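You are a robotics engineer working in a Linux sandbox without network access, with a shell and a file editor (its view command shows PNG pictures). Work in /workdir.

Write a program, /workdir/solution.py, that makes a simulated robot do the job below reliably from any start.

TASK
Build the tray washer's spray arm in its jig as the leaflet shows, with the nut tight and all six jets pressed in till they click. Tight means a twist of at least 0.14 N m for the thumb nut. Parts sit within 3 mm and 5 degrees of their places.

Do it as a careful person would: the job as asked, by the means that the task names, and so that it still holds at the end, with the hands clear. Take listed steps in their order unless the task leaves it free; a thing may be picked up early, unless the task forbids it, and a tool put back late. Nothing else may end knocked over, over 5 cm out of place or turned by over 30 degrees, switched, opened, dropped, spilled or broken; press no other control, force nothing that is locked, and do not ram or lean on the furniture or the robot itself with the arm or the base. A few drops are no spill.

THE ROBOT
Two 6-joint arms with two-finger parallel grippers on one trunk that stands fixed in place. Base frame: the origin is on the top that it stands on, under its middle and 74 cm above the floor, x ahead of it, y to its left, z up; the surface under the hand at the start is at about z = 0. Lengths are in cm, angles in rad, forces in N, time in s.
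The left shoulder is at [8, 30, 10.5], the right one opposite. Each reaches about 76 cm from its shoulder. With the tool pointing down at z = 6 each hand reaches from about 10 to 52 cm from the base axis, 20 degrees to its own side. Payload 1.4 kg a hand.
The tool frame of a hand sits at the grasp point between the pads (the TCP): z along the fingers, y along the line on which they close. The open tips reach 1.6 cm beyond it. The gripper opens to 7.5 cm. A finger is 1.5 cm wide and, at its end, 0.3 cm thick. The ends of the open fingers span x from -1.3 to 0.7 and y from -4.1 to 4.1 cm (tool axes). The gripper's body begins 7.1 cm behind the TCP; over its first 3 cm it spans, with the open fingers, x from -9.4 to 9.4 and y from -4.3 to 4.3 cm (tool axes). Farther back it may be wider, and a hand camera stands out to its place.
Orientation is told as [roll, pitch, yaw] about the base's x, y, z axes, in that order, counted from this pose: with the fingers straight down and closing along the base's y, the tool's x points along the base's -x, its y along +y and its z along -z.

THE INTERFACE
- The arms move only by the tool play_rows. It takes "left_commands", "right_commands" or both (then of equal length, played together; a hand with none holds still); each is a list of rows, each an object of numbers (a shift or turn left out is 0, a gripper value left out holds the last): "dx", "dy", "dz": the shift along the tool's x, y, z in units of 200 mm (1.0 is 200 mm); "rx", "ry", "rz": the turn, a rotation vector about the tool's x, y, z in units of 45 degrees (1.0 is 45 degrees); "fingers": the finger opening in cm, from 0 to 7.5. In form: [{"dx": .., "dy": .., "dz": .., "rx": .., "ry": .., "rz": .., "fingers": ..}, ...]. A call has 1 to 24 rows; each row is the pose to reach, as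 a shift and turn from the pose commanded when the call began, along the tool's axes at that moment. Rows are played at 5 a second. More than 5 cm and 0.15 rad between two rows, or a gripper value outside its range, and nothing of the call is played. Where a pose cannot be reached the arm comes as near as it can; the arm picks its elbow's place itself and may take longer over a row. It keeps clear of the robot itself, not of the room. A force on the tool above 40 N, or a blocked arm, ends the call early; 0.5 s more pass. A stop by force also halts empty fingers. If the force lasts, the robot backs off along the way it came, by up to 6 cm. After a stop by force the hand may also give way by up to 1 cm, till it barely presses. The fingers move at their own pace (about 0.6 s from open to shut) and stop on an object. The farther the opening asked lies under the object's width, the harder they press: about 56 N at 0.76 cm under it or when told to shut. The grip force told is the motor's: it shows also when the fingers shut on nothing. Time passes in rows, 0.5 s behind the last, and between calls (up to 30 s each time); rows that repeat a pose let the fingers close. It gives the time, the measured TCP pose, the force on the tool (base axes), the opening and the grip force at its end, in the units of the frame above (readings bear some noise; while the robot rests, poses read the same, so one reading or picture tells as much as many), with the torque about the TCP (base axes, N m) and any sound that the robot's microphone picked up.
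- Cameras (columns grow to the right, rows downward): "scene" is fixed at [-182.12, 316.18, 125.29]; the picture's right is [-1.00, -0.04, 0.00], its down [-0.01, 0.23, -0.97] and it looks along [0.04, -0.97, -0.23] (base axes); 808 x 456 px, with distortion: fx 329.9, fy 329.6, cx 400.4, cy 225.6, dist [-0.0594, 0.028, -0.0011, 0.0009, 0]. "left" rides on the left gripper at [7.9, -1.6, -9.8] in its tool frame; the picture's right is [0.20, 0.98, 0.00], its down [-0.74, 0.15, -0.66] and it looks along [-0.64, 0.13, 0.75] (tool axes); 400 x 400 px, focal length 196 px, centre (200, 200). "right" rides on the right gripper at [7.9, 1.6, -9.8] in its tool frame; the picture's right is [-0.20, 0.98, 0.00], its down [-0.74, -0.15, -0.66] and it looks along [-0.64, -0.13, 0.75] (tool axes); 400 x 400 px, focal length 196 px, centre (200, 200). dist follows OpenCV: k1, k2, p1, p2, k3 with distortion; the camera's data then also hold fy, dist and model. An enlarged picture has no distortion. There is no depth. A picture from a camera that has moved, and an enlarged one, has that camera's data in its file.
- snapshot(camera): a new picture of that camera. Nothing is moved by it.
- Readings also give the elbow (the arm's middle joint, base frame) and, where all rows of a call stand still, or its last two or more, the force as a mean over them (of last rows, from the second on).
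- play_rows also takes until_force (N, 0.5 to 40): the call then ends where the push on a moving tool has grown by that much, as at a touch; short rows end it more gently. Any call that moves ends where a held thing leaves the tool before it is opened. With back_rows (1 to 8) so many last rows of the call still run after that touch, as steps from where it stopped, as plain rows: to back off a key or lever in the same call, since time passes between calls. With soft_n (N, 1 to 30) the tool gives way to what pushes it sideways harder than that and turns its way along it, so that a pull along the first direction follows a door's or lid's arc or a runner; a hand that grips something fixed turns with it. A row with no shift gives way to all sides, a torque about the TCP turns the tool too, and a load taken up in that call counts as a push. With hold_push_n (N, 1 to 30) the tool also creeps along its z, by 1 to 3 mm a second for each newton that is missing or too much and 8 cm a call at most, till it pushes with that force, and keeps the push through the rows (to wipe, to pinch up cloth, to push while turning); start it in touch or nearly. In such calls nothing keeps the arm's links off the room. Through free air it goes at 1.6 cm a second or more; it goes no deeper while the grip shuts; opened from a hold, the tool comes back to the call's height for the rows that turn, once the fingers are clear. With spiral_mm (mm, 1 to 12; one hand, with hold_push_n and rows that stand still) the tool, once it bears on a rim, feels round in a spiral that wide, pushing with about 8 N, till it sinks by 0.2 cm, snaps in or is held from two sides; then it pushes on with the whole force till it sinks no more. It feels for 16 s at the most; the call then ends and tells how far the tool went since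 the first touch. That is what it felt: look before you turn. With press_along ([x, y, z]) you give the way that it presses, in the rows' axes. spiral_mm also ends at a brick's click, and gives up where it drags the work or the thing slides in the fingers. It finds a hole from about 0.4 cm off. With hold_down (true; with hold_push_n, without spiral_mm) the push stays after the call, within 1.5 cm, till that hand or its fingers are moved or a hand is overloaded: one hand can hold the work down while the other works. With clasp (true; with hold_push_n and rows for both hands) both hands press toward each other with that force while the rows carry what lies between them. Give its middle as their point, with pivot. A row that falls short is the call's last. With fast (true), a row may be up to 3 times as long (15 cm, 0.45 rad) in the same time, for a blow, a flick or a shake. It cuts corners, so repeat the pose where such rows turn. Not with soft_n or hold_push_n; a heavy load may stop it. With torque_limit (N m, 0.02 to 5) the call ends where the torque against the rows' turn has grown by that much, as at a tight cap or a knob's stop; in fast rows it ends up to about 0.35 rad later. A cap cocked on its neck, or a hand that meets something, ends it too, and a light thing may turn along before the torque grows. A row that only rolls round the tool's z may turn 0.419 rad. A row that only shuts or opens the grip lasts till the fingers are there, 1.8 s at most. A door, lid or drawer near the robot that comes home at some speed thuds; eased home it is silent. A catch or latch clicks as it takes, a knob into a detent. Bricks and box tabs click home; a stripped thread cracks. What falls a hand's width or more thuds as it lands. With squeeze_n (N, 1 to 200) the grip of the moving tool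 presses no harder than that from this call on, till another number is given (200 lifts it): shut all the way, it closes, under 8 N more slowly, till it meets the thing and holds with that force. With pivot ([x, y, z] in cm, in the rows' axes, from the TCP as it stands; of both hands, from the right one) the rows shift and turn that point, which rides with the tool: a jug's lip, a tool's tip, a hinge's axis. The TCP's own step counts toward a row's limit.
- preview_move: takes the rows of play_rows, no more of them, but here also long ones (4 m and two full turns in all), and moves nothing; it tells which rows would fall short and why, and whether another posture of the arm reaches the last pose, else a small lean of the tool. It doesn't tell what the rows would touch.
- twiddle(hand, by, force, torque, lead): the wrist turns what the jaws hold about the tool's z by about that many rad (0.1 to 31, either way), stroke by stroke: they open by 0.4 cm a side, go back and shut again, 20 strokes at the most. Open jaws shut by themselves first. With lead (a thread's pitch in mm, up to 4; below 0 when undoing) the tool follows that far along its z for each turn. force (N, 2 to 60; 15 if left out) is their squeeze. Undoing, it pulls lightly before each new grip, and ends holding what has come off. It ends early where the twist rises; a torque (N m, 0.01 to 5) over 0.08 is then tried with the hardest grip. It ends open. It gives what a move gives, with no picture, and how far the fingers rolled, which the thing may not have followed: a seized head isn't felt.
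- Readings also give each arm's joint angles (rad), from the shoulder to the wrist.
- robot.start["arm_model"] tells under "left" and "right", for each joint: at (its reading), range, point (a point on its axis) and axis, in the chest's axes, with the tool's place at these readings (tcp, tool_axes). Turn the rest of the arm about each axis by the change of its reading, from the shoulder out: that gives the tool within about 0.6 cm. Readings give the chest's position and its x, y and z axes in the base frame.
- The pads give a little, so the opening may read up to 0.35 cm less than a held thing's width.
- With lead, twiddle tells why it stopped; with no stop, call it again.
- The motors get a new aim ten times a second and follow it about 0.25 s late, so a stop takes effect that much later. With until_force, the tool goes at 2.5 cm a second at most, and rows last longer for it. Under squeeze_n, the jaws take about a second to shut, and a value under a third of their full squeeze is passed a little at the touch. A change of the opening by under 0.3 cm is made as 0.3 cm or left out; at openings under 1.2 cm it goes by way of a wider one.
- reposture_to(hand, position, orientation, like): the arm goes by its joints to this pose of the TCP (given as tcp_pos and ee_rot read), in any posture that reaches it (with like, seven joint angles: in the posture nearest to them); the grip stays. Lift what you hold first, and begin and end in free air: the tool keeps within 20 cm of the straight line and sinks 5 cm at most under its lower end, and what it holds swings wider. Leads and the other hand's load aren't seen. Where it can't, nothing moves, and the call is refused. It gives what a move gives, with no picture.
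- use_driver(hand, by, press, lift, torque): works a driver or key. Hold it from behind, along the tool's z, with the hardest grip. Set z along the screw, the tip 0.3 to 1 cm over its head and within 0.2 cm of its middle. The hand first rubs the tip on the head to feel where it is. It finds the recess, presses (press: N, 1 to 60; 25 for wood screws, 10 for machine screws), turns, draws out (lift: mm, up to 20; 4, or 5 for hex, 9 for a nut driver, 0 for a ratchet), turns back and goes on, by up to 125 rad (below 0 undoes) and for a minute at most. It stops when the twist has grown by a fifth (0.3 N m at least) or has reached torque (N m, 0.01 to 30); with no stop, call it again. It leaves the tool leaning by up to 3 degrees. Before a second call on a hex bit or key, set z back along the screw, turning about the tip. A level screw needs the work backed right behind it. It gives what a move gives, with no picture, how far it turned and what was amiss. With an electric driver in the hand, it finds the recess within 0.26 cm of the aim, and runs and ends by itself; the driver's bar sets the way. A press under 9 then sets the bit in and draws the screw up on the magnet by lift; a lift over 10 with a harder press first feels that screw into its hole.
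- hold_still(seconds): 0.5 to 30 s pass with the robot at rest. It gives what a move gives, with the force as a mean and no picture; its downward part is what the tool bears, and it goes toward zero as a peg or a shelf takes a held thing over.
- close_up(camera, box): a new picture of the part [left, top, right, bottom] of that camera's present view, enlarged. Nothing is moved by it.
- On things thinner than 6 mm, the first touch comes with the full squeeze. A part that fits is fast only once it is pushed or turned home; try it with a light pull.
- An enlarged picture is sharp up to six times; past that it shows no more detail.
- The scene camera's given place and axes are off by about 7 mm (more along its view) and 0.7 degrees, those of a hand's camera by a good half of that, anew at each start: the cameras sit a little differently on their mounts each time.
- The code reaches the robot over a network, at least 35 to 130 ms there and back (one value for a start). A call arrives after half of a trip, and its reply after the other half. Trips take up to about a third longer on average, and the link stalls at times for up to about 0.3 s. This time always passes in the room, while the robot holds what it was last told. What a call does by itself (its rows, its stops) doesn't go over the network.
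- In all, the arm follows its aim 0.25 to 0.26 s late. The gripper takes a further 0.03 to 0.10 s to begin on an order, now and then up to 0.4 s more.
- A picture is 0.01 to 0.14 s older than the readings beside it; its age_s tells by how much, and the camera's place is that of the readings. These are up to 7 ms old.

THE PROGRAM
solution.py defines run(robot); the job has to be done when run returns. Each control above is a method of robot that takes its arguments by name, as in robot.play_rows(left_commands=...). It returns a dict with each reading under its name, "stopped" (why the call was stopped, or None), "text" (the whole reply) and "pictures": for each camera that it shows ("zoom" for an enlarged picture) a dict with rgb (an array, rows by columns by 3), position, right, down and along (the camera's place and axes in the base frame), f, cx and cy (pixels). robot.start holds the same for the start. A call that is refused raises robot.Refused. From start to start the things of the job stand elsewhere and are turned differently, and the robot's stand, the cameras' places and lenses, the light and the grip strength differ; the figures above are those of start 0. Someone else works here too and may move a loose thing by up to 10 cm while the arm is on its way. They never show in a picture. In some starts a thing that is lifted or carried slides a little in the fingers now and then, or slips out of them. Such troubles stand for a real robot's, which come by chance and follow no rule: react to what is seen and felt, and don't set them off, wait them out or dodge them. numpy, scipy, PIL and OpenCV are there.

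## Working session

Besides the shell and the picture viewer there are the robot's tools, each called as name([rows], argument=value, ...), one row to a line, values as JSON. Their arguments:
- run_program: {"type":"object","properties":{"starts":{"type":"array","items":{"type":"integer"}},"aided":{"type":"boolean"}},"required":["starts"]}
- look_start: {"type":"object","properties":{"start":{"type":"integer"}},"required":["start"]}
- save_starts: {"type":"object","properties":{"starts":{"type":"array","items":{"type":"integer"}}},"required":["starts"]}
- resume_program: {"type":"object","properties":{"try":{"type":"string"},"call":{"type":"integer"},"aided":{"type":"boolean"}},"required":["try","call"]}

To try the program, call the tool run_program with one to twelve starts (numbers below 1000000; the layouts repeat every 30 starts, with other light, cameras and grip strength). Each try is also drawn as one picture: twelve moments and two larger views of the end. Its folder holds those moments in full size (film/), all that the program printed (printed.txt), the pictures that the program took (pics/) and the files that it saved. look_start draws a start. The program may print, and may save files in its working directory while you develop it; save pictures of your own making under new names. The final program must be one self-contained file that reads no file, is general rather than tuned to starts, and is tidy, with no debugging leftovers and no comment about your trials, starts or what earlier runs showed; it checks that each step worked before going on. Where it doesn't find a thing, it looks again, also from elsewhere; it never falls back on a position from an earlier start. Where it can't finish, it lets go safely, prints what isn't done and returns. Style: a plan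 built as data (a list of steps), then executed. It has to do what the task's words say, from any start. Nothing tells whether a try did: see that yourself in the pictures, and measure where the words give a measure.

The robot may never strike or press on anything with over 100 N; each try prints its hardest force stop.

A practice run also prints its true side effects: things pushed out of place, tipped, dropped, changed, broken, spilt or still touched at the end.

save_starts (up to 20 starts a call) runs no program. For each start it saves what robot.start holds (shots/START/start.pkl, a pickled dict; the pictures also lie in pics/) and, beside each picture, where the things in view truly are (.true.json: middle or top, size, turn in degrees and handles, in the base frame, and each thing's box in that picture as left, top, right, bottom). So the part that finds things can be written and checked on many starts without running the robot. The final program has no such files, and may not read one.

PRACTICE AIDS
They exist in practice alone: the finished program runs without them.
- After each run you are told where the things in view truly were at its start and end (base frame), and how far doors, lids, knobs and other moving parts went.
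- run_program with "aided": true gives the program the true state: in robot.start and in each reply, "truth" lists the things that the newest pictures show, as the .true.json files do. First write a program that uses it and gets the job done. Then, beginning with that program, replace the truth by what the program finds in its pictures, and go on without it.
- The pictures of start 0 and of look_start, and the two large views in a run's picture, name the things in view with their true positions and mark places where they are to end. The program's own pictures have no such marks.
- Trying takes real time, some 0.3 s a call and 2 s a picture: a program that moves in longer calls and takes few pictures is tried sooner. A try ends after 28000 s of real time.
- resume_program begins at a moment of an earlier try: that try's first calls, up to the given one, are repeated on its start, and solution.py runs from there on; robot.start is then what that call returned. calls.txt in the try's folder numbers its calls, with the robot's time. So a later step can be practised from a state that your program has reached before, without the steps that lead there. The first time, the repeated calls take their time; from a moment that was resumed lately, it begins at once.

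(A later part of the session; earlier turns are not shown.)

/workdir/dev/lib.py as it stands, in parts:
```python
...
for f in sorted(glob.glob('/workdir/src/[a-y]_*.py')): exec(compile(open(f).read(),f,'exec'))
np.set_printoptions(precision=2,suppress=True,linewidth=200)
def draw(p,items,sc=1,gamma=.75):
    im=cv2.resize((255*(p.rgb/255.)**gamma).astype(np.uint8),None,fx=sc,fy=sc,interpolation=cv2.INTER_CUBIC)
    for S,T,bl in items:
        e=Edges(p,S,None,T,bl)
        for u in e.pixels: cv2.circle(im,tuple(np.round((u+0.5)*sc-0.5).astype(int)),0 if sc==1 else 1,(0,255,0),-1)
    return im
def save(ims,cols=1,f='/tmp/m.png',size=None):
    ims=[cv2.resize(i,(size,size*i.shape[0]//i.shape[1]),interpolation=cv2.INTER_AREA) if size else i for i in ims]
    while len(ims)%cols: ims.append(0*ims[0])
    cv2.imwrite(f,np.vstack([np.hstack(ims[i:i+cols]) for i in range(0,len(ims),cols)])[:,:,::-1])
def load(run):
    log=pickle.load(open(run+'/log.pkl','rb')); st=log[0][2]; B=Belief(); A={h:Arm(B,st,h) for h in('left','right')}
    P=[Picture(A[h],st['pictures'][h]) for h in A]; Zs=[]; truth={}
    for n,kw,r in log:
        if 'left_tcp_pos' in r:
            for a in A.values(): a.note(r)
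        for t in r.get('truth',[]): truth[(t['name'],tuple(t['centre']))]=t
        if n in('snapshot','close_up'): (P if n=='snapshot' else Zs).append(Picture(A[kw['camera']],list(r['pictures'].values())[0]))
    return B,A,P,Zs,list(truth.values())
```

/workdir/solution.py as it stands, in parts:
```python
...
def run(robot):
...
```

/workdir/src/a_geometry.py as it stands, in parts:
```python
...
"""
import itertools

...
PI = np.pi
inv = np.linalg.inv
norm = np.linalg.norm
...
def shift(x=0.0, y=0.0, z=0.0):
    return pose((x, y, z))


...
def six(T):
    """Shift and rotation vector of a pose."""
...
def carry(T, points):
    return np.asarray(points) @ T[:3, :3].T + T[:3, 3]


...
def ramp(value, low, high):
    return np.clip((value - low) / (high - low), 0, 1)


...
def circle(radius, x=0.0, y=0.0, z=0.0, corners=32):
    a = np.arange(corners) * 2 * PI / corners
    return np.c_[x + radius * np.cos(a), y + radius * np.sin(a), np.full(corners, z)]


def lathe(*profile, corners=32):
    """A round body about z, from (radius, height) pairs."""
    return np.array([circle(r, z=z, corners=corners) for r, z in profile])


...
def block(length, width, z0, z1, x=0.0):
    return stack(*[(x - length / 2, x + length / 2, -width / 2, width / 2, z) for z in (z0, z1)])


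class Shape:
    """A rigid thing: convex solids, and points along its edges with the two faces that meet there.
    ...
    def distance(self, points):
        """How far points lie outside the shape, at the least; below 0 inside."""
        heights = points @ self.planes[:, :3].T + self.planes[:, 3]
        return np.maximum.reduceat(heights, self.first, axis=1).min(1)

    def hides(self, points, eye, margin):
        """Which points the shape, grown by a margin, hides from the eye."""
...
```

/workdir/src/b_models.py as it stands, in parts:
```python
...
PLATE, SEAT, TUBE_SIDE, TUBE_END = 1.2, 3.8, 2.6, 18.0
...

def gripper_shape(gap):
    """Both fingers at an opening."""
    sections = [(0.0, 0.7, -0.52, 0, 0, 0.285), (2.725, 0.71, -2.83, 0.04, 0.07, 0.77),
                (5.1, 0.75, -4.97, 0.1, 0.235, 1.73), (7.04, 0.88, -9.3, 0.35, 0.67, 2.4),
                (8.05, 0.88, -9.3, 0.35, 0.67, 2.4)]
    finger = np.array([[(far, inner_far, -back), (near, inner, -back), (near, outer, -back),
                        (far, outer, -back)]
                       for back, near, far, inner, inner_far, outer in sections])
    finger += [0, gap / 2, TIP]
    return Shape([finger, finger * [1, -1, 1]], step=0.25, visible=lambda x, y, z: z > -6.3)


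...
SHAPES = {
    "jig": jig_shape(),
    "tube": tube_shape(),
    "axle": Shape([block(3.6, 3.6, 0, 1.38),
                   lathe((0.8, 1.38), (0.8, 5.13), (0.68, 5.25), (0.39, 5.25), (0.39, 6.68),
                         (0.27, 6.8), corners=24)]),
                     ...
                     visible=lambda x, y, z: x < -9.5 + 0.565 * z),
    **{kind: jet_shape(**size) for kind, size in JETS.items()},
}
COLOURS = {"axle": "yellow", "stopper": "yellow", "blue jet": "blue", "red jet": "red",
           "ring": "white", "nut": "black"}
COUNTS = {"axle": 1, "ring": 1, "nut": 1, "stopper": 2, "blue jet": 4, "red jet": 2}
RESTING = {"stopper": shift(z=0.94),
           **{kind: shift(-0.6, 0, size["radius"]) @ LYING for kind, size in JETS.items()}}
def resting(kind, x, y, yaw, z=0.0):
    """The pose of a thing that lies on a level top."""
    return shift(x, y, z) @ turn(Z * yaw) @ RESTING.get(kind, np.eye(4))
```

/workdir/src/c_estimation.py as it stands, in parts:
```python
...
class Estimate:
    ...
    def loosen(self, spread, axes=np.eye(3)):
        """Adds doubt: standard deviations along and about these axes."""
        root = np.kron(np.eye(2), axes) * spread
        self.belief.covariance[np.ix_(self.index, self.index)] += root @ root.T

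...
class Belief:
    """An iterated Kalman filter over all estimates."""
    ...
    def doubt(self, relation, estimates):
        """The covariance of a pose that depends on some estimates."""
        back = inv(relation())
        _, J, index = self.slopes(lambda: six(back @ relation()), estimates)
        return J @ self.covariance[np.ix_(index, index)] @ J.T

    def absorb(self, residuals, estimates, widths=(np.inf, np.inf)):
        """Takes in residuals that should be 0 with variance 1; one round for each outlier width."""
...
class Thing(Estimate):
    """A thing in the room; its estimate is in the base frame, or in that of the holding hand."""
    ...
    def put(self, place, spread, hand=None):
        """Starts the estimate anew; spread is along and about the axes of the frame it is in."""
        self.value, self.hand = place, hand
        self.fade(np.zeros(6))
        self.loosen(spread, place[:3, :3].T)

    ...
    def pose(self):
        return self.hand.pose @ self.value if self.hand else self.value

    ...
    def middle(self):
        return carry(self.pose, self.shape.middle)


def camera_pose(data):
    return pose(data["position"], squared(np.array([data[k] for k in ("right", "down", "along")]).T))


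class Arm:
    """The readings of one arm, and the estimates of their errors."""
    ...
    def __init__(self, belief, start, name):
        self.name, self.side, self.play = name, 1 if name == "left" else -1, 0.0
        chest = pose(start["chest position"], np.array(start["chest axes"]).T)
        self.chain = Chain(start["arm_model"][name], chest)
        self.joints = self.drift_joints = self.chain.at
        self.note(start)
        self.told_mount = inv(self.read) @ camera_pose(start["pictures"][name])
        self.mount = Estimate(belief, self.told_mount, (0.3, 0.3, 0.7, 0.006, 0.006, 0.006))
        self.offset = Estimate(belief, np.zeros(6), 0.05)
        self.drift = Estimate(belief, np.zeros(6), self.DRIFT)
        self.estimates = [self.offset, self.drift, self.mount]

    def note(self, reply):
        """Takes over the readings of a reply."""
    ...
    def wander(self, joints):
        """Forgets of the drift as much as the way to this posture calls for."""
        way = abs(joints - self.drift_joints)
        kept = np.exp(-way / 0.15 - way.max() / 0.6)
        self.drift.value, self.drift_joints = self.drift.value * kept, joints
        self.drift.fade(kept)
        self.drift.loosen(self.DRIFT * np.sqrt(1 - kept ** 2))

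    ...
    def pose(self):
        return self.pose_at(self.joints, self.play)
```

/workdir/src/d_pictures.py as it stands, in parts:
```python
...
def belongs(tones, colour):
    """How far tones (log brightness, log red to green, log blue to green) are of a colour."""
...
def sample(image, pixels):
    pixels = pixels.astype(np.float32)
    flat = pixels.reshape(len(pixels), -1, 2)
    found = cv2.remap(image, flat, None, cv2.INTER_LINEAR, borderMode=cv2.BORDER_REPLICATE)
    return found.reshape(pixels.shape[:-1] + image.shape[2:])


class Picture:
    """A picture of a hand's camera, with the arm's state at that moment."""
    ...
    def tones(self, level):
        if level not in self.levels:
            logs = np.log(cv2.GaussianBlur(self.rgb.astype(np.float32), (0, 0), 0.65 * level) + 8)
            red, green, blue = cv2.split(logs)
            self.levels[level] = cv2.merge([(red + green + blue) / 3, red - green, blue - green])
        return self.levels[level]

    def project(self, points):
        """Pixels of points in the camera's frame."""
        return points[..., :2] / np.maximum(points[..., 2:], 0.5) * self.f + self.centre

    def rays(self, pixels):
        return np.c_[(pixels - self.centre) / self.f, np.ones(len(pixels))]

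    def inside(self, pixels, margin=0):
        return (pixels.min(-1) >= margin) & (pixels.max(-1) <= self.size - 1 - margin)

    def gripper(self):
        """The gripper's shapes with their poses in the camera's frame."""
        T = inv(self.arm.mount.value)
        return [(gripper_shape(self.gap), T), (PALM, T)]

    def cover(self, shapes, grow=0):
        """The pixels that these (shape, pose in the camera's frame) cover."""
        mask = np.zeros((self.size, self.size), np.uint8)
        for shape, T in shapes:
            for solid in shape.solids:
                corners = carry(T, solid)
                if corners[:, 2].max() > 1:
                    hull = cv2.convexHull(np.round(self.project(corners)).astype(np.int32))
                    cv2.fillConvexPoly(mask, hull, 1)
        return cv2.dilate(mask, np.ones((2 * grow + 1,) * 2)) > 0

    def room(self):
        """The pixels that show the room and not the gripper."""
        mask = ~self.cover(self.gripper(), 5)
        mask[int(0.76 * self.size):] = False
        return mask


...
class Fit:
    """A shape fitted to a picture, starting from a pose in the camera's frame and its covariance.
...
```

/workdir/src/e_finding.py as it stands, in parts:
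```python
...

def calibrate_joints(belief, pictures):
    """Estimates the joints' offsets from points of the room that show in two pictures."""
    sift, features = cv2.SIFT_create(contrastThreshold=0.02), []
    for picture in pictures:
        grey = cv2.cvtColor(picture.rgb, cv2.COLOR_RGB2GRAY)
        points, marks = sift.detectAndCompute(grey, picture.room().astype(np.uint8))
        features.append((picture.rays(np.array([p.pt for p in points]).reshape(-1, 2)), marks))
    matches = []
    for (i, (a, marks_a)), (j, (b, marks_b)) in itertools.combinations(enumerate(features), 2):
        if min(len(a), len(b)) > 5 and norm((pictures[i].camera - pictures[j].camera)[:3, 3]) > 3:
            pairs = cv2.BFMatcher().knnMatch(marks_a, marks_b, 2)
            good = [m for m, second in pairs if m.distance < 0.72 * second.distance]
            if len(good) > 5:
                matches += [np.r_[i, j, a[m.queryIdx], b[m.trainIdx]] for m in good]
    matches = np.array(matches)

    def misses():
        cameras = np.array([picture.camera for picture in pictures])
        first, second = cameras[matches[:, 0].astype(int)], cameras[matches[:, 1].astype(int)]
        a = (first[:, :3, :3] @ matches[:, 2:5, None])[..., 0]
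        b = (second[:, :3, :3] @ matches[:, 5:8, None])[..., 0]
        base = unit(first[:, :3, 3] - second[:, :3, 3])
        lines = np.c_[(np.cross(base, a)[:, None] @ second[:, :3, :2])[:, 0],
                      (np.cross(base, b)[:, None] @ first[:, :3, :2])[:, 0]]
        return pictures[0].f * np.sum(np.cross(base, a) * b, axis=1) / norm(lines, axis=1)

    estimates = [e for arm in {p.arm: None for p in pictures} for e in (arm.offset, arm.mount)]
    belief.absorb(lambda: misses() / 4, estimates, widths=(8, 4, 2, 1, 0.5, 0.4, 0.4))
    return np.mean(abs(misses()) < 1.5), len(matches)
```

View /tmp/m.png

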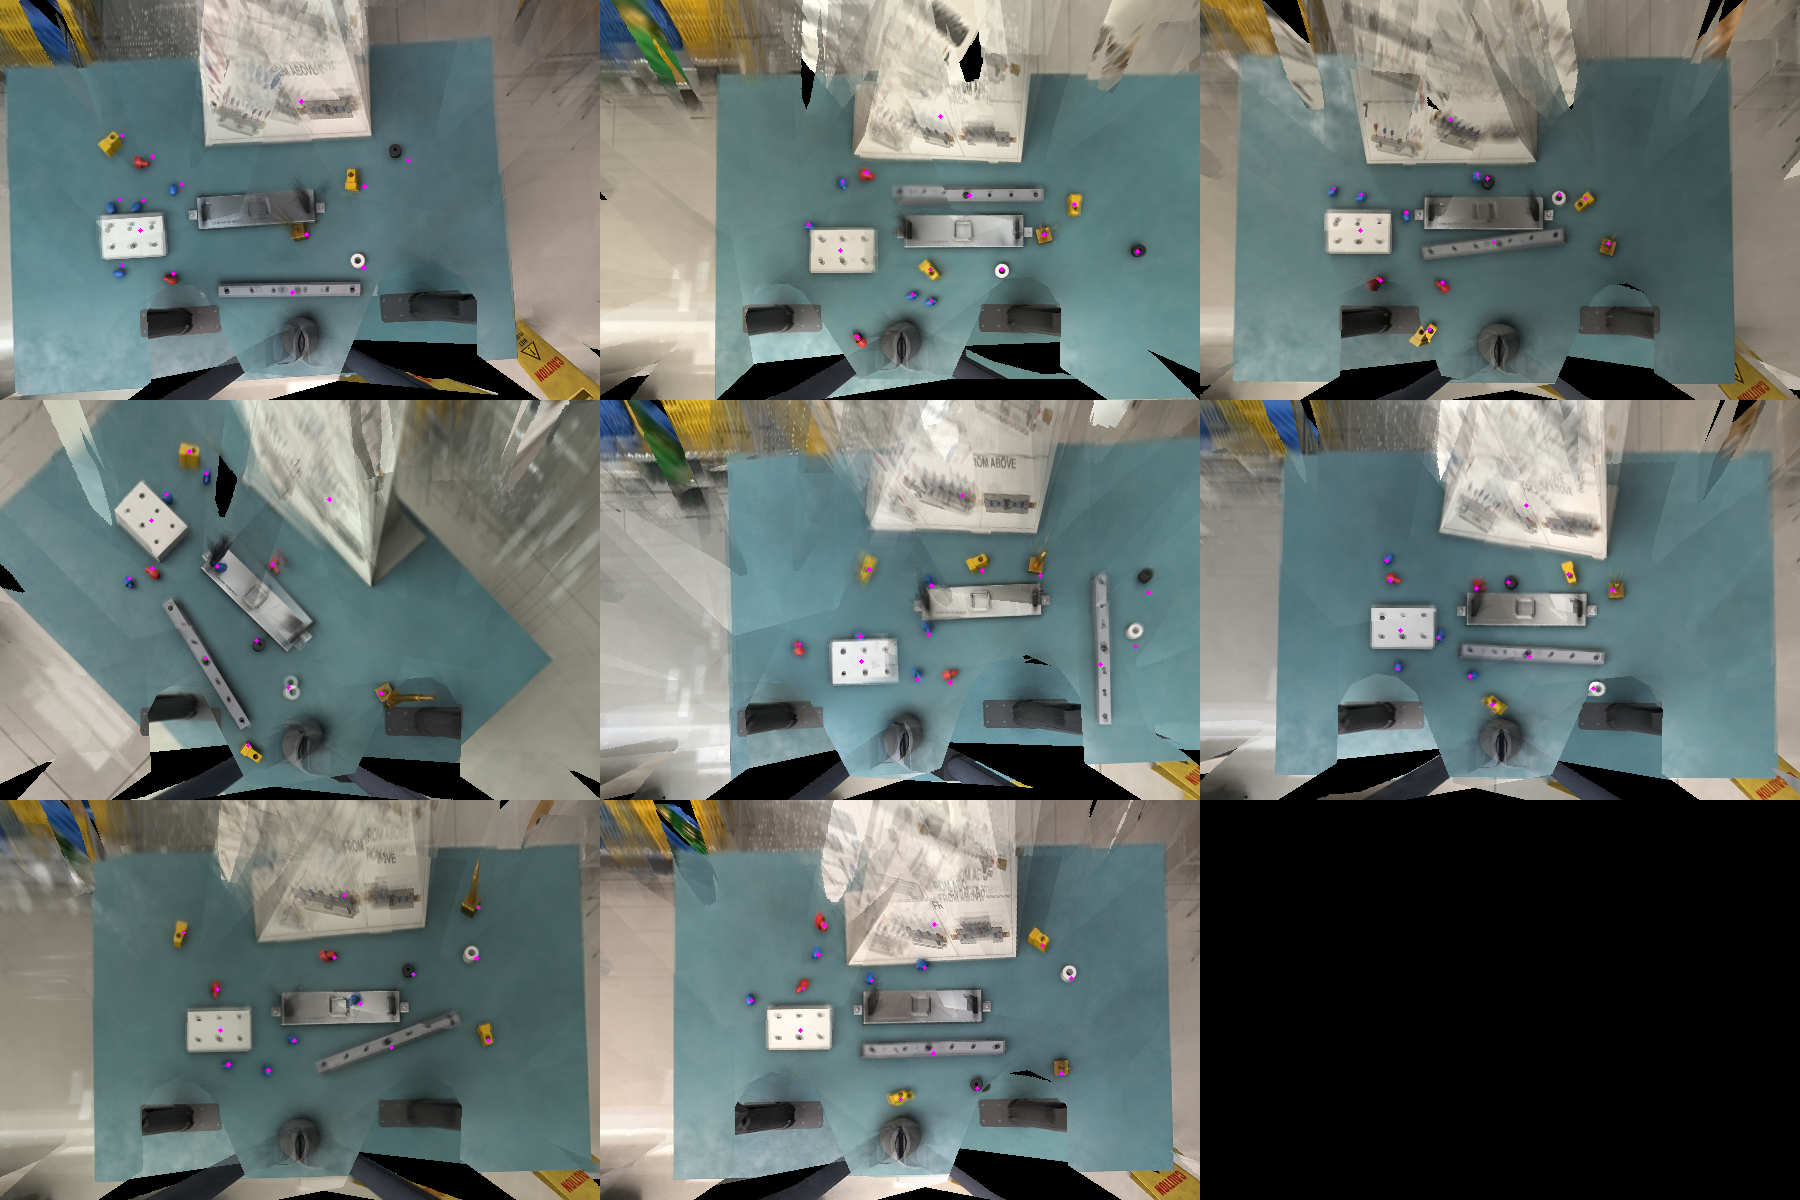

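```bash
cd /workdir && python3 - <<'EOF'
s=open('src/b_models.py').read()
s=s.replace('''    **{kind: jet_shape''','''    "pole": Shape([lathe((5.8, 0), (5.8, 4.5), corners=16), lathe((4.5, 4.5), (4.5, 45), corners=8)],
                  step=1.0),
    "foot": Shape([block(7.6, 20.4, 0, 2.1), lathe((4.6, 2.1), (4.6, 15), corners=8)], step=1.0),
    **{kind: jet_shape''')
s=s.replace('''RESTING = {''','''YAWS = {kind: np.arange(count) * PI / 12 for kind, count in
        {"axle": 6, "ring": 1, "nut": 1, "stopper": 24, "blue jet": 24, "red jet": 24}.items()}
RESTING = {''')
open('src/b_models.py','w').write(s)
s=open('src/d_pictures.py').read()
s=s.replace('''            self.levels[level] = cv2.merge([(red + green + blue) / 3, red - green, blue - green])
        return self.levels[level]
''','''            tones = cv2.merge([(red + green + blue) / 3, red - green, blue - green])
            self.levels[level] = tones - self.arm.cast
        return self.levels[level]

    def table_tones(self):
        tones = self.tones(2)[:self.size // 2].reshape(-1, 3)
        table = (tones[:, 1] < -0.15) & (abs(tones[:, 2]) < 0.2)
        return np.median(tones[table] if table.any() else tones, axis=0)

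    def shows(self, colour):
        """For each pixel, how far it is of a colour."""
        share = belongs(self.tones(1), colour)
        if colour in ("white", "black"):
            brighter = self.tones(1)[..., 0] - self.table_tones()[0]
            share = share * ramp(brighter if colour == "white" else -brighter, 0.2, 0.45)
            for other in ("red", "blue", "yellow"):
                share = share * (1 - belongs(self.tones(1), other))
        return share
''')
s=s.replace('''    def inside(self''','''    def ground(self, pixel, height):
        """The point at this height that a pixel shows."""
        camera = self.camera
        ray = camera[:3, :3] @ self.rays(pixel[None])[0]
        return camera[:3, 3] + ray * (height - camera[2, 3]) / min(ray[2], -0.05)

    def inside(self''')
s=s.replace('''        mask = ~self.cover(self.gripper(), 5)
        mask[int(0.76 * self.size):] = False
        return mask''','''        mask = ~self.cover(self.gripper(), 5)
        mask[max(0, int(self.centre[1] + 0.53 * self.f)):] = False
        return mask''')
open('src/d_pictures.py','w').write(s)
s=open('src/c_estimation.py').read()
s=s.replace('''        self.estimates = [self.offset, self.drift, self.mount]
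''','''        self.estimates = [self.offset, self.drift, self.mount]
        self.cast = np.zeros(3, np.float32)
''')
open('src/c_estimation.py','w').write(s)
s=open('src/e_finding.py').read()
s=s.replace('''    return np.mean(abs(misses()) < 1.5), len(matches)
''','''    for arm in arms:
        arm.offset.loosen((0.03, 0.01, 0.01, 0.01, 0.005, 0.005))


class Plan:
    """Pictures laid over a grid on the table, each weighed by how well it shows a cell."""

    CELL = 0.4

    def __init__(self, pictures):
        xs, ys = np.meshgrid(np.arange(-12, 88, self.CELL), np.arange(-80, 80, self.CELL),
                             indexing="ij")
        self.points = np.dstack([xs, ys, np.ones_like(xs)]).astype(np.float32)
        self.pictures, self.pixels, self.weights = pictures, [], []
        for picture in pictures:
            points = carry(inv(picture.camera).astype(np.float32), self.points)
            pixels = picture.project(points).astype(np.float32)
            seen = picture.inside(pixels) & (points[..., 2] > 3)
            seen &= sample(picture.room().astype(np.uint8), pixels) > 0
            self.pixels.append(pixels)
            self.weights.append(seen * (30 / norm(points, axis=-1)) ** 4)

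    def mean(self, images, doubt=0.01):
        """The mean of one image for each picture; nan in an image leaves that pixel out."""
        total, weight = 0, doubt
        for image, pixels, weights in zip(images, self.pixels, self.weights):
            values = sample(image, pixels)
            total = total + weights * np.nan_to_num(values)
            weight = weight + weights * np.isfinite(values)
        return total / weight

    def within(self, shape, place, margin):
        """The cells that lie within a thing's outline."""
        cells = (carry(place, shape.corners)[:, :2] - self.points[0, 0, :2]) / self.CELL
        mask = np.zeros(self.points.shape[:2], np.uint8)
        cv2.fillConvexPoly(mask, cv2.convexHull(np.round(cells[:, ::-1]).astype(np.int32)), 1)
        return cv2.distanceTransform(1 - mask, cv2.DIST_L2, 3) * self.CELL <= margin

    def matches(self, image, boxes, yaws, count):
        """The best (x, y, yaw) for a pattern of boxes (x0, x1, y0, y1, weight)."""
        xs, ys = np.meshgrid(*[np.arange(-62, 63) * self.CELL] * 2, indexing="ij")
        found = []
        for yaw in yaws:
            u, v = xs * np.cos(yaw) + ys * np.sin(yaw), ys * np.cos(yaw) - xs * np.sin(yaw)
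            masks = [((u >= x0) & (u <= x1) & (v >= y0) & (v <= y1), weight)
                     for x0, x1, y0, y1, weight in boxes]
            pattern = sum(weight * mask / mask.sum() for mask, weight in masks)
            scores = cv2.filter2D(image, -1, pattern.astype(np.float32))
            for _ in range(2):
                cell = np.unravel_index(scores.argmax(), scores.shape)
                found.append((scores[cell], *self.points[cell][:2], yaw))
                cv2.circle(scores, (int(cell[1]), int(cell[0])), 20, -1, -1)
        best = []
        for _, x, y, yaw in sorted(found, reverse=True):
            if all(np.hypot(x - a, y - b) > 4 or abs(np.sin(yaw - c)) > 0.3 for a, b, c in best):
                best.append((x, y, yaw))
        return best[:count]


def framed(length, width):
    """The pattern of a rectangle with free table round it."""
    a, b = length / 2, width / 2
    return [(-a, a, -b, b, 1), (-a, a, b + 0.6, b + 2, -0.35), (-a, a, -b - 2, -b - 0.6, -0.35),
            (a + 0.6, a + 2, -b, b, -0.15), (-a - 2, -a - 0.6, -b, b, -0.15)]


PATTERNS = {"jig": framed(30, 8), "tube": framed(36, 2.6), "holder": framed(15.2, 10),
            "leaflet": [(-9, -4, -21, 21, 1), (-12, -10, -21, 21, -0.5),
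                        (-11, -7, 22, 24, -0.25), (-11, -7, -24, -22, -0.25)]}


class Scene:
    """All that is known of the arms and the things."""

    def __init__(self, start):
        self.belief = Belief()
        self.arms = [Arm(self.belief, start, name) for name in ("left", "right")]
        fixtures = [("pole", (0, 0))] + [("foot", arm.chain.point[0, :2]) for arm in self.arms]
        self.things = [Thing(self.belief, kind, shift(*spot), 1e-3) for kind, spot in fixtures]
        self.table = None
        for arm in self.arms:
            tones = Picture(arm, start["pictures"][arm.name]).table_tones()
            arm.cast[1:] = np.clip(tones[1:] - (-0.29, 0.03), -0.08, 0.08)

    def every(self, *kinds):
        return [thing for thing in self.things if thing.kind in kinds]

    def one(self, kind):
        return next(iter(self.every(kind)), None)

    def floor(self, spot):
        """The height of the top that a thing at this spot lies on."""
        tops = [(self.one("jig"), 0.6, PLATE), (self.one("holder"), 1.2, 2.4)]
        return max([top for thing, height, top in tops if thing and thing.shape.distance(
            carry(inv(thing.pose), [[spot[0], spot[1], height]]))[0] < 0], default=0.0)

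    def blockers(self, picture, shape, T, but=()):
        """The shapes, with their poses in the camera's frame, that may hide one at this pose."""
        back, middle, found = inv(picture.camera), carry(T, shape.middle), picture.gripper()
        for other in self.things:
            place = back @ other.pose
            centre = carry(place, other.shape.middle)
            nearest = middle * np.clip(centre @ middle / (middle @ middle), 0, 1)
            if other not in but and norm(centre - nearest) < other.shape.radius + shape.radius:
                found.append((other.shape, place))
        return found

    def relation(self, picture, thing):
        """The pose of a thing in the camera's frame as a function, and what it depends on."""
        arm = picture.arm
        if thing.hand is arm:
            return lambda: inv(arm.mount.value) @ thing.value, [arm.mount, thing]
        return lambda: inv(picture.camera) @ thing.pose, arm.estimates + [thing]

    def fit(self, picture, thing):
        picture.arm.wander(picture.joints)
        relation, estimates = self.relation(picture, thing)
        T = relation()
        return Fit(picture, thing.shape, COLOURS.get(thing.kind), T,
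                   self.belief.doubt(relation, estimates),
                   self.blockers(picture, thing.shape, T, [thing]))

    def accept(self, picture, thing, fit):
        relation, estimates = self.relation(picture, thing)
        residuals = fit.residuals()
        self.belief.absorb(lambda: residuals(relation()), estimates)

    def measure(self, picture, thing, least=0.5):
        """Improves the estimates by a picture of a thing; tells whether it was there."""
        fit = self.fit(picture, thing)
        if fit.quality > least:
            self.accept(picture, thing, fit)
        return fit.quality > least

    def measure_fingers(self, picture):
        mount = picture.arm.mount
        fit = Fit(picture, gripper_shape(picture.gap), None, inv(mount.value),
                  self.belief.doubt(lambda: inv(mount.value), [mount]), [])
        if fit.quality > 0.5:
            residuals = fit.residuals()
            self.belief.absorb(lambda: residuals(inv(mount.value)), [mount])
        return fit.quality > 0.5

    def best_views(self, pictures, shape, place):
        """The pictures that show a good part of a thing, the best first."""
        ranked = []
        for picture in pictures:
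            T = inv(picture.camera) @ place
            points = carry(T, shape.points[::1 + len(shape.points) // 80])
            seen = picture.inside(picture.project(points)) & (points[:, 2] > 3)
            for other, where in self.blockers(picture, shape, T):
                if other is not shape:
                    seen &= ~other.hides(carry(inv(where), points), inv(where)[:3, 3], 0)
            if seen.mean() > 0.3:
                ranked.append((seen.mean() ** 2 * picture.f / norm(points.mean(0)), picture))
        return [picture for _, picture in sorted(ranked, key=lambda entry: -entry[0])]

    def find_large(self, pictures):
        """Finds those of the large things that are not known yet."""
        plan = Plan(pictures)
        taken = plan.mean([2 * p.shows("grey") - 1 for p in pictures]).astype(np.float32) / 2
        if self.table is None:
            self.table = cv2.convexHull(plan.points[cv2.erode(
                (cv2.blur(taken, (9, 9)) < -0.4).astype(np.uint8), np.ones((3, 3))) > 0][:, :2])
        for kind, pattern in PATTERNS.items():
            if self.one(kind):
                continue
            for thing in self.things:
                taken[plan.within(thing.shape, thing.pose, 0.5)] = -0.1
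            yaws = np.arange(0, 2 * PI if kind == "leaflet" else PI, PI / 45)
            thing, tried = Thing(self.belief, kind, np.eye(4), 1.0), []
            spread = (1.2, 1.2, 0.3 if kind == "leaflet" else 0.01, 0.002, 0.002, 0.04)
            for x, y, yaw in plan.matches(taken, pattern, yaws, 3):
                thing.put(resting(kind, x, y, yaw), spread)
                views = self.best_views(pictures, thing.shape, thing.pose)
                fits = [self.fit(picture, thing).quality for picture in views[:4]]
                tried.append((sum(fits) / max(len(fits), 2), thing.pose, views))
            quality, place, views = max(tried, key=lambda entry: entry[0])
            print("#", kind, [round(t[0], 2) for t in tried])
            if quality > 0.35:
                thing.put(place, spread)
                self.things.append(thing)
                got = [self.measure(picture, thing, 0.4) for picture in views[:12]]
                print("#  ", np.array(got) * 1)

    def unexplained(self, picture, colour, but=()):
        """How far pixels are of a colour; nan where the gripper or a known thing is in view."""
        back = inv(picture.camera)
        known = [(thing.shape, back @ thing.pose) for thing in self.things if thing not in but
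                 and (thing.kind != "jig" or colour in ("white", "black"))]
        return np.where(picture.room() & ~picture.cover(known, 2), picture.shows(colour), np.nan)

    def recognise(self, pictures, kinds, spot, reach, but=()):
        """The (quality, kind, pose) of the small thing that shows within reach of a spot."""
        colour, guesses, floor = COLOURS[kinds[0]], [], self.floor(spot)
        views = []
        for picture in pictures:
            share = picture.shows(colour)
            open_share = self.unexplained(picture, colour, but)
            views.append((picture, np.where(np.isnan(open_share), 0.3 * share - 0.3, 2 * share - 1)
                          .astype(np.float32), inv(picture.camera)))
        for kind in kinds:
            for yaw in YAWS[kind]:
                score, shape, spots = 0.0, SHAPES[kind], []
                place = resting(kind, spot[0], spot[1], yaw, floor)
                middle = carry(place, shape.middle)
                for picture, signs, back in views:
                    scale = picture.f / norm(carry(back, middle))
                    area, step = picture.best_overlap(signs, shape, back @ place, reach * scale)
                    score += area / scale ** 2
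                    spots.append(picture.ground(picture.project(carry(back, middle)) + step, middle[2]))
                guesses.append((score, kind, yaw, spots[0] - middle + [spot[0], spot[1], 0]))
        tried, (picture, _, back) = [], views[0]
        for score, kind, yaw, (x, y, _) in sorted(guesses, key=lambda guess: -guess[0]):
            if len(tried) < 4 and all(kind != t[1] or np.cos(yaw - t[3]) < 0.8 for t in tried):
                place = resting(kind, x, y, yaw, self.floor((x, y)))
                root = np.kron(np.eye(2), place[:3, :3].T) * (0.3, 0.3, 0.4, 0.06, 0.06, 0.15)
                fit = Fit(picture, SHAPES[kind], colour, back @ place, root @ root.T,
                          self.blockers(picture, SHAPES[kind], back @ place, but))
                share = max(score, 0) / max(max(guess[0] for guess in guesses), 1e-6)
                tried.append((fit.quality * share, kind, inv(back) @ fit.pose, yaw, place))
        print("#   ", [(t[1], round(t[0], 2), round(np.degrees(t[3]))) for t in tried])
        return max(tried, key=lambda entry: entry[0])

    def find_small(self, pictures, colours):
        """Adds the small things of these colours that show and are not known yet."""
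        plan = Plan(pictures)
        allowed = plan.within(Shape([np.array([np.c_[self.table[:, 0], np.full(len(self.table), z)]
                                               for z in (0, 1)])], step=50), np.eye(4), 2)
        for thing in self.every("pole", "foot", "leaflet"):
            allowed &= ~plan.within(thing.shape, thing.pose, 0.5)
        for colour in colours:
            left, kinds = allowed.copy(), [k for k in COLOURS if COLOURS[k] == colour]
            for _ in range(12):
                missing = [k for k in kinds if len(self.every(k)) < COUNTS[k]]
                if not missing:
                    break
                votes = plan.mean([self.unexplained(p, colour) for p in pictures]).astype(np.float32)
                if colour in ("white", "black"):
                    votes = cv2.blur(votes, (6, 6)) - 1.5 * cv2.blur(votes, (21, 21))
                else:
                    votes = cv2.blur(votes, (3, 3))
                cell = np.unravel_index((votes * left).argmax(), votes.shape)
                spot = plan.points[cell].astype(float)
                if votes[cell] * left[cell] < 0.15:
                    break
                left &= norm(plan.points - spot, axis=-1) > 1.2
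                views = self.best_views(pictures, SHAPES["nut"], shift(*spot[:2], self.floor(spot)))
                if views:
                    quality, kind, _, _, place = self.recognise(views[:3], kinds, spot, 2.0)
                    print("#", colour, spot, round(votes[cell], 2), kind, round(quality, 2))
                    if quality > 0.35:
                        self.things.append(Thing(self.belief, kind, place, ROUGHLY))
''')
s=s.replace('''    estimates = [e for arm in {p.arm: None for p in pictures} for e in (arm.offset, arm.mount)]
''','''    estimates = [estimate for arm in arms for estimate in (arm.offset, arm.mount)]
''').replace('def calibrate_joints(belief, pictures):','def calibrate_joints(belief, arms, pictures):')
s=s.replace('''class Scene:''','''ROUGHLY = (0.7, 0.7, 0.4, 0.06, 0.06, 0.3)


class Scene:''')
open('src/e_finding.py','w').write(s)
s=open('src/d_pictures.py').read()
s=s.replace('''    def room(self):''','''    def best_overlap(self, signs, shape, T, reach):
        """The greatest sum of signs under a shape's outline, and the shift that gives it."""
        cover, reach = self.cover([(shape, T)]).astype(np.uint8), int(reach) + 1
        x, y, width, height = cv2.boundingRect(cover)
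        if width == 0:
            return 0.0, np.zeros(2)
        window = np.pad(signs, reach)[y:y + height + 2 * reach, x:x + width + 2 * reach]
        sums = cv2.matchTemplate(window, cover[y:y + height, x:x + width].astype(np.float32),
                                 cv2.TM_CCORR)
        _, best, _, step = cv2.minMaxLoc(sums)
        return best, np.array(step, float) - reach

    def room(self):''')
s=s.replace('''                    hull = cv2.convexHull(np.round(self.project(corners)).astype(np.int32))
''','''                    hull = cv2.convexHull(np.round(self.project(corners)).astype(np.int32))
''')
open('src/d_pictures.py','w').write(s)
s=open('dev/lib.py').read()
s=s.replace("B=Belief(); A={h:Arm(B,st,h) for h in('left','right')}","B=Scene(st); A={a.name:a for a in B.arms}")
s+='''
NAMES={'spray tube':'tube','end stopper':'stopper','thumb nut':'nut','jet holder':'holder','bearing ring':'ring'}
def compare(S,truth):
    out=[]; used=set()
    for t in truth:
        k=NAMES.get(t['name'],t['name']); k='axle' if 'axle' in k else k; c=S.every(k)
        if not c: out.append('MISSING %s %s'%(k,t['centre'])); continue
        b=min(c,key=lambda x:norm(x.middle-t['centre'])); d=b.middle-t['centre']
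        if norm(d)>4: out.append('MISSING %s %s'%(k,t['centre'])); continue
        used.add(b); ax=b.pose[:3,2] if 'jet' in k else -b.pose[:3,0] if k=='stopper' else b.pose[:3,1] if k=='leaflet' else b.pose[:3,0]
        per={'tube':180,'holder':180,'leaflet':180,'axle':90}.get(k,360); e=(np.degrees(np.arctan2(ax[1],ax[0]))-t['yaw']+per/2)%per-per/2
        out.append('%s %.1f,%.1f,%.1f%s'%(k[:4],*d,'' if k in('ring','nut') else '/%.0f'%e))
    out+=['EXTRA %s %s'%(x.kind,x.middle) for x in S.things if x not in used and x.kind not in('jig','pole','foot')]
    return '; '.join(out)
'''
open('dev/lib.py','w').write(s)
EOF
sed -i 's/^def gripper_shape/@functools.lru_cache(maxsize=64)\ndef gripper_shape/' src/b_models.py; sed -i 's/^import itertools/import functools\nimport itertools/' src/a_geometry.py
cat > dev/tsurvey.py <<'EOF'
exec(open('/workdir/dev/lib.py').read())
def boot(run):
    S,A,P,Zs,truth=load(run); t=time.time()
    for p in P[:2]+Zs[::-1]: S.measure_fingers(p)
    calibrate_joints(S.belief,S.arms,P); t1=time.time(); S.find_large(P); t2=time.time(); S.find_small(P,['yellow','red','blue','white','black'])
    print(run[-8:],'t %.1f %.1f %.1f'%(t1-t,t2-t1,time.time()-t2),*[np.degrees(a.offset.value) for a in S.arms],'jig',six(S.one('jig').pose)[[0,1,5]]); print(compare(S,truth))
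    return S,P
if __name__=='__main__':
    for r in sys.argv[1:]:
        S,P=boot(r)
    save([draw(p,[(t.shape,inv(p.camera)@t.pose,S.blockers(p,t.shape,inv(p.camera)@t.pose,[t])) for t in S.things]) for p in [P[i] for i in (3,4,5,6,7,12,15,16,17,18,19,20)]],4)
EOF
python3 dev/tsurvey.py runs/011_start0
```

```text
Traceback (most recent call last):
  File "/workdir/dev/tsurvey.py", line 10, in <module>
    S,P=boot(r)
        ~~~~^^^
  File "/workdir/dev/tsurvey.py", line 5, in boot
    calibrate_joints(S.belief,S.arms,P); t1=time.time(); S.find_large(P); t2=time.time(); S.find_small(P,['yellow','red','blue','white','black'])
                                                         ~~~~~~~~~~~~^^^
  File "/workdir/src/e_finding.py", line 200, in find_large
    self.table = cv2.convexHull(plan.points[cv2.erode(
                 ~~~~~~~~~~~~~~^^^^^^^^^^^^^^^^^^^^^^^
cv2.error: OpenCV(4.12.0) /io/opencv/modules/imgproc/src/convhull.cpp:143: error: (-215:Assertion failed) total >= 0 && (depth == CV_32F || depth == CV_32S) in function 'convexHull'
```

```bash
cd /workdir && python3 - <<'EOF'
s=open('src/e_finding.py').read()
s=s.replace('''            self.table = cv2.convexHull(plan.points[cv2.erode(
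                (cv2.blur(taken, (9, 9)) < -0.4).astype(np.uint8), np.ones((3, 3))) > 0][:, :2])
''','''            bare = (cv2.blur(taken, (9, 9)) < -0.35).astype(np.uint8)
            _, labels, sizes, _ = cv2.connectedComponentsWithStats(bare)
            large = (sizes[labels, cv2.CC_STAT_AREA] > 2500) & (bare > 0)
            self.table = plan.within(plan.points[large], 2.5)
''')
s=s.replace('''    def within(self, shape, place, margin):
        """The cells that lie within a thing's outline."""
        cells = (carry(place, shape.corners)[:, :2] - self.points[0, 0, :2]) / self.CELL''','''    def within(self, corners, margin):
        """The cells that lie within the outline of some points."""
        cells = (corners[:, :2] - self.points[0, 0, :2]) / self.CELL''')
s=s.replace("plan.within(thing.shape, thing.pose, 0.5)","plan.within(thing.corners, 0.5)")
s=s.replace('''        allowed = plan.within(Shape([np.array([np.c_[self.table[:, 0], np.full(len(self.table), z)]
                                               for z in (0, 1)])], step=50), np.eye(4), 2)
''','''        allowed = self.table.copy()
''')
s=s.replace("cv2.convexHull(np.round(cells[:, ::-1]).astype(np.int32))","cv2.convexHull(np.round(cells[:, ::-1]).astype(np.int32, order=\"C\"))")
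open('src/e_finding.py','w').write(s)
s=open('src/c_estimation.py').read()
s=s.replace('''        return carry(self.pose, self.shape.middle)
''','''        return carry(self.pose, self.shape.middle)

    @property
    def corners(self):
        return carry(self.pose, self.shape.corners)
''')
open('src/c_estimation.py','w').write(s)
EOF
python3 dev/tsurvey.py runs/011_start0
```

```text
# jig [np.float64(0.75), np.float64(0.38), np.float64(0.34)]
#   [1 1 1 1 1 1 1 1 1 1 1 1]
# tube [np.float64(0.88), np.float64(0.63), np.float64(0.71)]
#   [1 1 1 1 1 1]
# holder [np.float64(0.92), np.float64(0.57), np.float64(0.31)]
#   [1 1 1 1 1 1 1 1 1 1 1]
# leaflet [np.float64(1.0), np.float64(0.6), np.float64(0.82)]
#   [1 1 1 1 1 1 1 1]
#    [('stopper', np.float64(0.91), 0), ('stopper', np.float64(0.21), 180), ('stopper', np.float64(0.17), 315), ('stopper', np.float64(0.17), 45)]
# yellow [ 38. -14.   1.] 1.0 stopper 0.91
#    [('axle', np.float64(0.78), 15), ('axle', np.float64(0.63), 75), ('stopper', np.float64(0.29), 60), ('stopper', np.float64(0.26), 15)]
# yellow [27.6  1.2  1. ] 1.0 axle 0.78
#    [('stopper', np.float64(0.58), 315), ('stopper', np.float64(0.61), 150), ('stopper', np.float64(0.35), 105), ('stopper', np.float64(0.36), 270)]
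# yellow [48.  48.4  1. ] 0.99 stopper 0.61
#    [('red jet', np.float64(0.82), 255), ('red jet', np.float64(0.36), 45), ('red jet', np.float64(0.37), 345), ('red jet', np.float64(0.32), 90)]
# red [15.2 32.4  1. ] 0.99 red jet 0.82
#    [('red jet', np.float64(0.76), 90), ('red jet', np.float64(0.33), 240), ('red jet', np.float64(0.21), 285), ('red jet', np.float64(0.25), 195)]
# red [44.4 40.   1. ] 0.99 red jet 0.76
#    [('blue jet', np.float64(0.82), 300), ('blue jet', np.float64(0.5), 135), ('blue jet', np.float64(0.71), 345), ('blue jet', np.float64(0.3), 90)]
# blue [33.2 40.8  1. ] 1.0 blue jet 0.82
#    [('blue jet', np.float64(0.81), 195), ('blue jet', np.float64(0.46), 30), ('blue jet', np.float64(0.35), 345), ('blue jet', np.float64(0.37), 240)]
# blue [33.2 47.2  1. ] 1.0 blue jet 0.81
#    [('blue jet', np.float64(0.88), 180), ('blue jet', np.float64(0.53), 0), ('blue jet', np.float64(0.38), 225), ('blue jet', np.float64(0.28), 45)]
# blue [37.6 32.   1. ] 0.99 blue jet 0.88
#    [('blue jet', np.float64(0.82), 270), ('blue jet', np.float64(0.49), 90), ('blue jet', np.float64(0.43), 225), ('blue jet', np.float64(0.31), 45)]
# blue [16.8 44.8  1. ] 0.99 blue jet 0.82
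#    [('ring', np.float64(0.8), 0)]
# white [ 20.  -14.4   1. ] 0.46 ring 0.8
#    [('nut', np.float64(0.83), 0)]
# black [ 47.6 -24.    1. ] 0.79 nut 0.83
1_start0 t 1.7 4.3 2.1 [-2.63  0.29  0.23  1.78  2.48 -1.05] [ 3.58  0.12 -0.24 -6.52 -0.12  1.57] jig [32.93 10.8   1.63]
tube 0.8,0.8,0.0/3; MISSING stopper [51.2, 44.3, 1.0]; stop 1.8,2.5,-0.1/6; nut 2.4,2.9,0.0; blue -1.2,2.3,-0.1/-1; blue -2.2,2.0,-0.1/-2; blue -1.9,2.1,-0.1/-4; red  -1.8,2.9,0.0/-170; hold -1.6,1.7,0.0/3; leaf 0.5,3.5,0.1/4; blue -2.1,1.0,-0.1/9; red  -1.4,0.8,0.0/-173; axle 1.2,2.1,0.0/8; ring 2.0,1.2,0.0; EXTRA stopper [48.93 47.72  0.94]
```

```bash
cd /workdir && sed -i 's/^\( *\)print("#/\1say("#/' src/e_finding.py && sed -i 's/^np.set_printoptions/say=print if os.environ.get("V") else lambda *a:0\nnp.set_printoptions/' dev/lib.py && python3 - <<'EOF'
s=open('src/e_finding.py').read()
s=s.replace("belief.absorb(lambda: misses() / 4, estimates, widths=(8, 4, 2, 1, 0.5, 0.4, 0.4))","belief.absorb(lambda: misses() / SG, estimates, widths=np.array([30, 16, 8, 4, 2, 1.6, 1.6]) / SG)")
open('src/e_finding.py','w').write(s)
EOF
cat > /tmp/t4.py <<'EOF'
exec(open('/workdir/dev/lib.py').read())
for SG in map(float,sys.argv[1:]):
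  for n in range(8):
    S,A,P,Zs,truth=load(f'runs/011_start{n}')
    for p in P[:2]+Zs[::-1]: S.measure_fingers(p)
    calibrate_joints(S.belief,S.arms,P); o=[np.degrees(a.offset.value).round(1) for a in S.arms]; S.find_large(P)
    print(SG,n,*o,'->',*[np.degrees(a.offset.value).round(1) for a in S.arms],compare(S,[t for t in truth if t['name'] in('spray tube','jet holder','leaflet')]))
EOF
OMP_NUM_THREADS=1 python3 /tmp/t4.py 10 > /tmp/o1 & OMP_NUM_THREADS=1 python3 /tmp/t4.py 25 >/tmp/o2; wait; cat /tmp/o1 /tmp/o2
```

```text
10.0 0 [-1.1  0.3  0.3  1.7  2.4 -0.7] [ 2.2 -0.3 -2.  -3.3 -1.6  0.4] -> [-2.6  0.3  0.2  1.8  2.5 -1. ] [ 3.6 -0.1  0.  -6.6 -0.1  1.6] tube 0.8,0.7,0.0/3; hold -1.6,1.7,0.0/3; leaf 0.5,3.4,0.1/4
10.0 1 [-2.2  0.1  0.1  0.6 -0.9  5. ] [-0.   0.5 -0.3  0.1 -0.3  0.2] -> [-0.5 -0.4  0.7  0.5  1.3  8.1] [ 0.2  0.7 -0.6  0.1 -0.2 -0.2] tube -0.1,0.1,0.0/0; hold -0.3,-0.0,0.0/0; leaf -0.1,0.3,0.2/0
10.0 2 [ 0.6  0.2  0.3  1.2  0.9 -3.6] [ 0.4  0.5  0.3  1.2 -0.9 -0.8] -> [ 0.8 -0.2  0.6  1.   0.9 -3.8] [-0.3  0.2  0.4  1.6 -1.2 -1.4] tube -0.8,0.1,0.0/-0; hold -0.6,0.2,0.0/-0; leaf -0.7,-0.3,0.2/-0
10.0 3 [ 0.2  0.2  0.4  1.9 -0.9  1.2] [-0.7  0.3 -0.1  0.   1.2 -2.9] -> [-0.8 -0.1  0.4  2.2 -0.8  1.3] [ 1.9  0.4 -0.7  0.5  1.6 -3.1] tube -1.2,-0.1,0.0/1; hold -1.1,0.5,-0.0/1; leaf -0.7,0.7,0.3/1
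10.0 4 [-0.4  0.8  0.6  0.8 -1.   0.5] [ 0.7 -0.9 -1.8 -2.4  1.5 -2.6] -> [-4.1  1.3 -0.2  3.4  0.1  2.2] [ 4.3  0.8 -1.3 -5.9  1.2 -3.3] MISSING tube [18.9, -50.1, 1.3]; MISSING leaflet [61.1, -15.7, 13.3]; hold -0.0,0.8,0.0/4; EXTRA tube [ 23.13 -49.5    1.31]; EXTRA leaflet [ 62.68 -11.8   13.5 ]
10.0 5 [ 0.8  0.3 -0.6 -1.  -2.4 -1.9] [ 0.   0.2 -0.9 -0.   1.6 -1. ] -> [ 0.   0.5 -0.3 -1.4 -2.7 -2.6] [-0.  -0.1 -0.1 -0.6  1.9 -0.5] tube 0.4,-0.4,0.0/0; hold 0.6,-0.4,-0.0/-1; leaf 0.1,-0.7,0.2/-1
10.0 6 [-0.5  0.1 -0.1  0.4 -0.1 -1.8] [ 0.9  0.2 -0.9 -1.8 -2.4  1. ] -> [-1.6  0.5 -0.1  0.5 -0.4 -2.5] [ 1.  -0.2 -0.  -2.6 -2.4  0.8] tube 0.9,0.8,0.0/2; hold -0.0,0.8,0.0/2; leaf 0.5,1.9,0.2/1
10.0 7 [ 0.1  0.1 -0.8 -0.2  0.6 -1.8] [ 1.3  0.  -1.  -2.4 -1.1 -2.2] -> [-0.7  0.4 -0.1 -0.9  0.4 -2.3] [ 0.8 -0.2 -0.1 -3.2 -1.4 -2.7] tube 0.9,0.4,0.0/1; hold 0.4,0.5,-0.0/1; leaf 0.8,1.1,0.4/1
25.0 0 [-0.   0.8  0.8  0.6  1.9 -1.2] [ 0.3 -1.1 -1.4 -1.2 -1.5  0.4] -> [-2.3  0.5 -0.1  1.9  2.6 -1. ] [ 3.5 -0.2  0.2 -6.7 -0.2  1.6] tube 0.8,0.7,0.0/3; hold -1.5,1.9,0.0/3; leaf 0.1,3.0,0.4/4
25.0 1 [-0.5 -0.2 -0.2 -0.3 -1.6  1.3] [-0.2  0.1 -0.   0.  -0.1  0.3] -> [-0.5 -0.4  0.7  0.5  1.3  8.1] [ 0.2  0.7 -0.6  0.1 -0.2 -0.2] tube -0.1,0.1,0.0/0; hold -0.3,-0.0,0.0/0; leaf -0.0,0.3,0.1/0
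25.0 2 [ 0.4  0.3  0.4  0.5  1.6 -2.4] [ 0.3  0.4  0.3  0.4 -0.5 -0.2] -> [ 0.8 -0.2  0.6  1.   0.9 -3.8] [-0.3  0.3  0.3  1.6 -1.3 -1.5] tube -0.8,0.1,0.0/-0; hold -0.6,0.2,0.0/-0; leaf -0.8,-0.2,0.2/-0
25.0 3 [ 0.1  0.4  0.6  0.6 -1.1  0.8] [-0.1 -0.  -0.1 -0.   1.7 -1.6] -> [-0.8 -0.1  0.4  2.2 -0.8  1.2] [ 1.9  0.4 -0.8  0.5  1.6 -3. ] tube -1.2,-0.1,0.0/1; hold -0.9,0.6,-0.0/1; leaf -0.7,0.6,0.4/1
25.0 4 [ 0.3  0.9  1.1  0.9 -0.9  0.3] [-0.1 -0.9 -1.2 -1.   1.9 -1.4] -> [-4.1  1.4 -0.3  3.4  0.1  2.1] [ 4.1  1.  -1.4 -5.8  1.2 -3.2] tube 2.9,0.6,0.0/4; MISSING leaflet [61.1, -15.7, 13.3]; hold 0.0,0.8,0.0/4; EXTRA leaflet [45.95 50.88 13.59]
25.0 5 [ 0.5 -0.1 -0.3 -0.4 -1.3 -0. ] [-0.1  0.  -0.5 -0.3  1.6 -0.7] -> [ 0.1  0.4 -0.3 -1.4 -2.7 -2.6] [ 0.  -0.1  0.  -0.6  1.9 -0.4] tube 0.4,-0.4,0.0/-0; hold 0.6,-0.4,-0.0/-1; leaf 0.1,-0.7,0.2/-1
25.0 6 [ 0.2  0.2  0.1  0.1  0.3 -1. ] [ 0.4 -0.3 -0.9 -1.1 -2.4  0.9] -> [-1.6  0.6 -0.2  0.5 -0.4 -2.5] [ 0.9 -0.2 -0.1 -2.6 -2.4  0.8] tube 0.9,0.8,0.0/2; hold -0.0,0.8,0.0/2; leaf 0.5,1.9,0.2/1
25.0 7 [ 0.2  0.1 -0.3 -0.3  0.8 -1.2] [ 0.5 -0.4 -0.8 -0.8 -0.3 -0.7] -> [-0.7  0.4 -0.1 -0.9  0.4 -2.3] [ 0.8 -0.2 -0.1 -3.2 -1.5 -2.7] tube 0.9,0.4,0.0/1; hold 0.4,0.5,-0.0/1; leaf 0.8,1.1,0.4/1
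```

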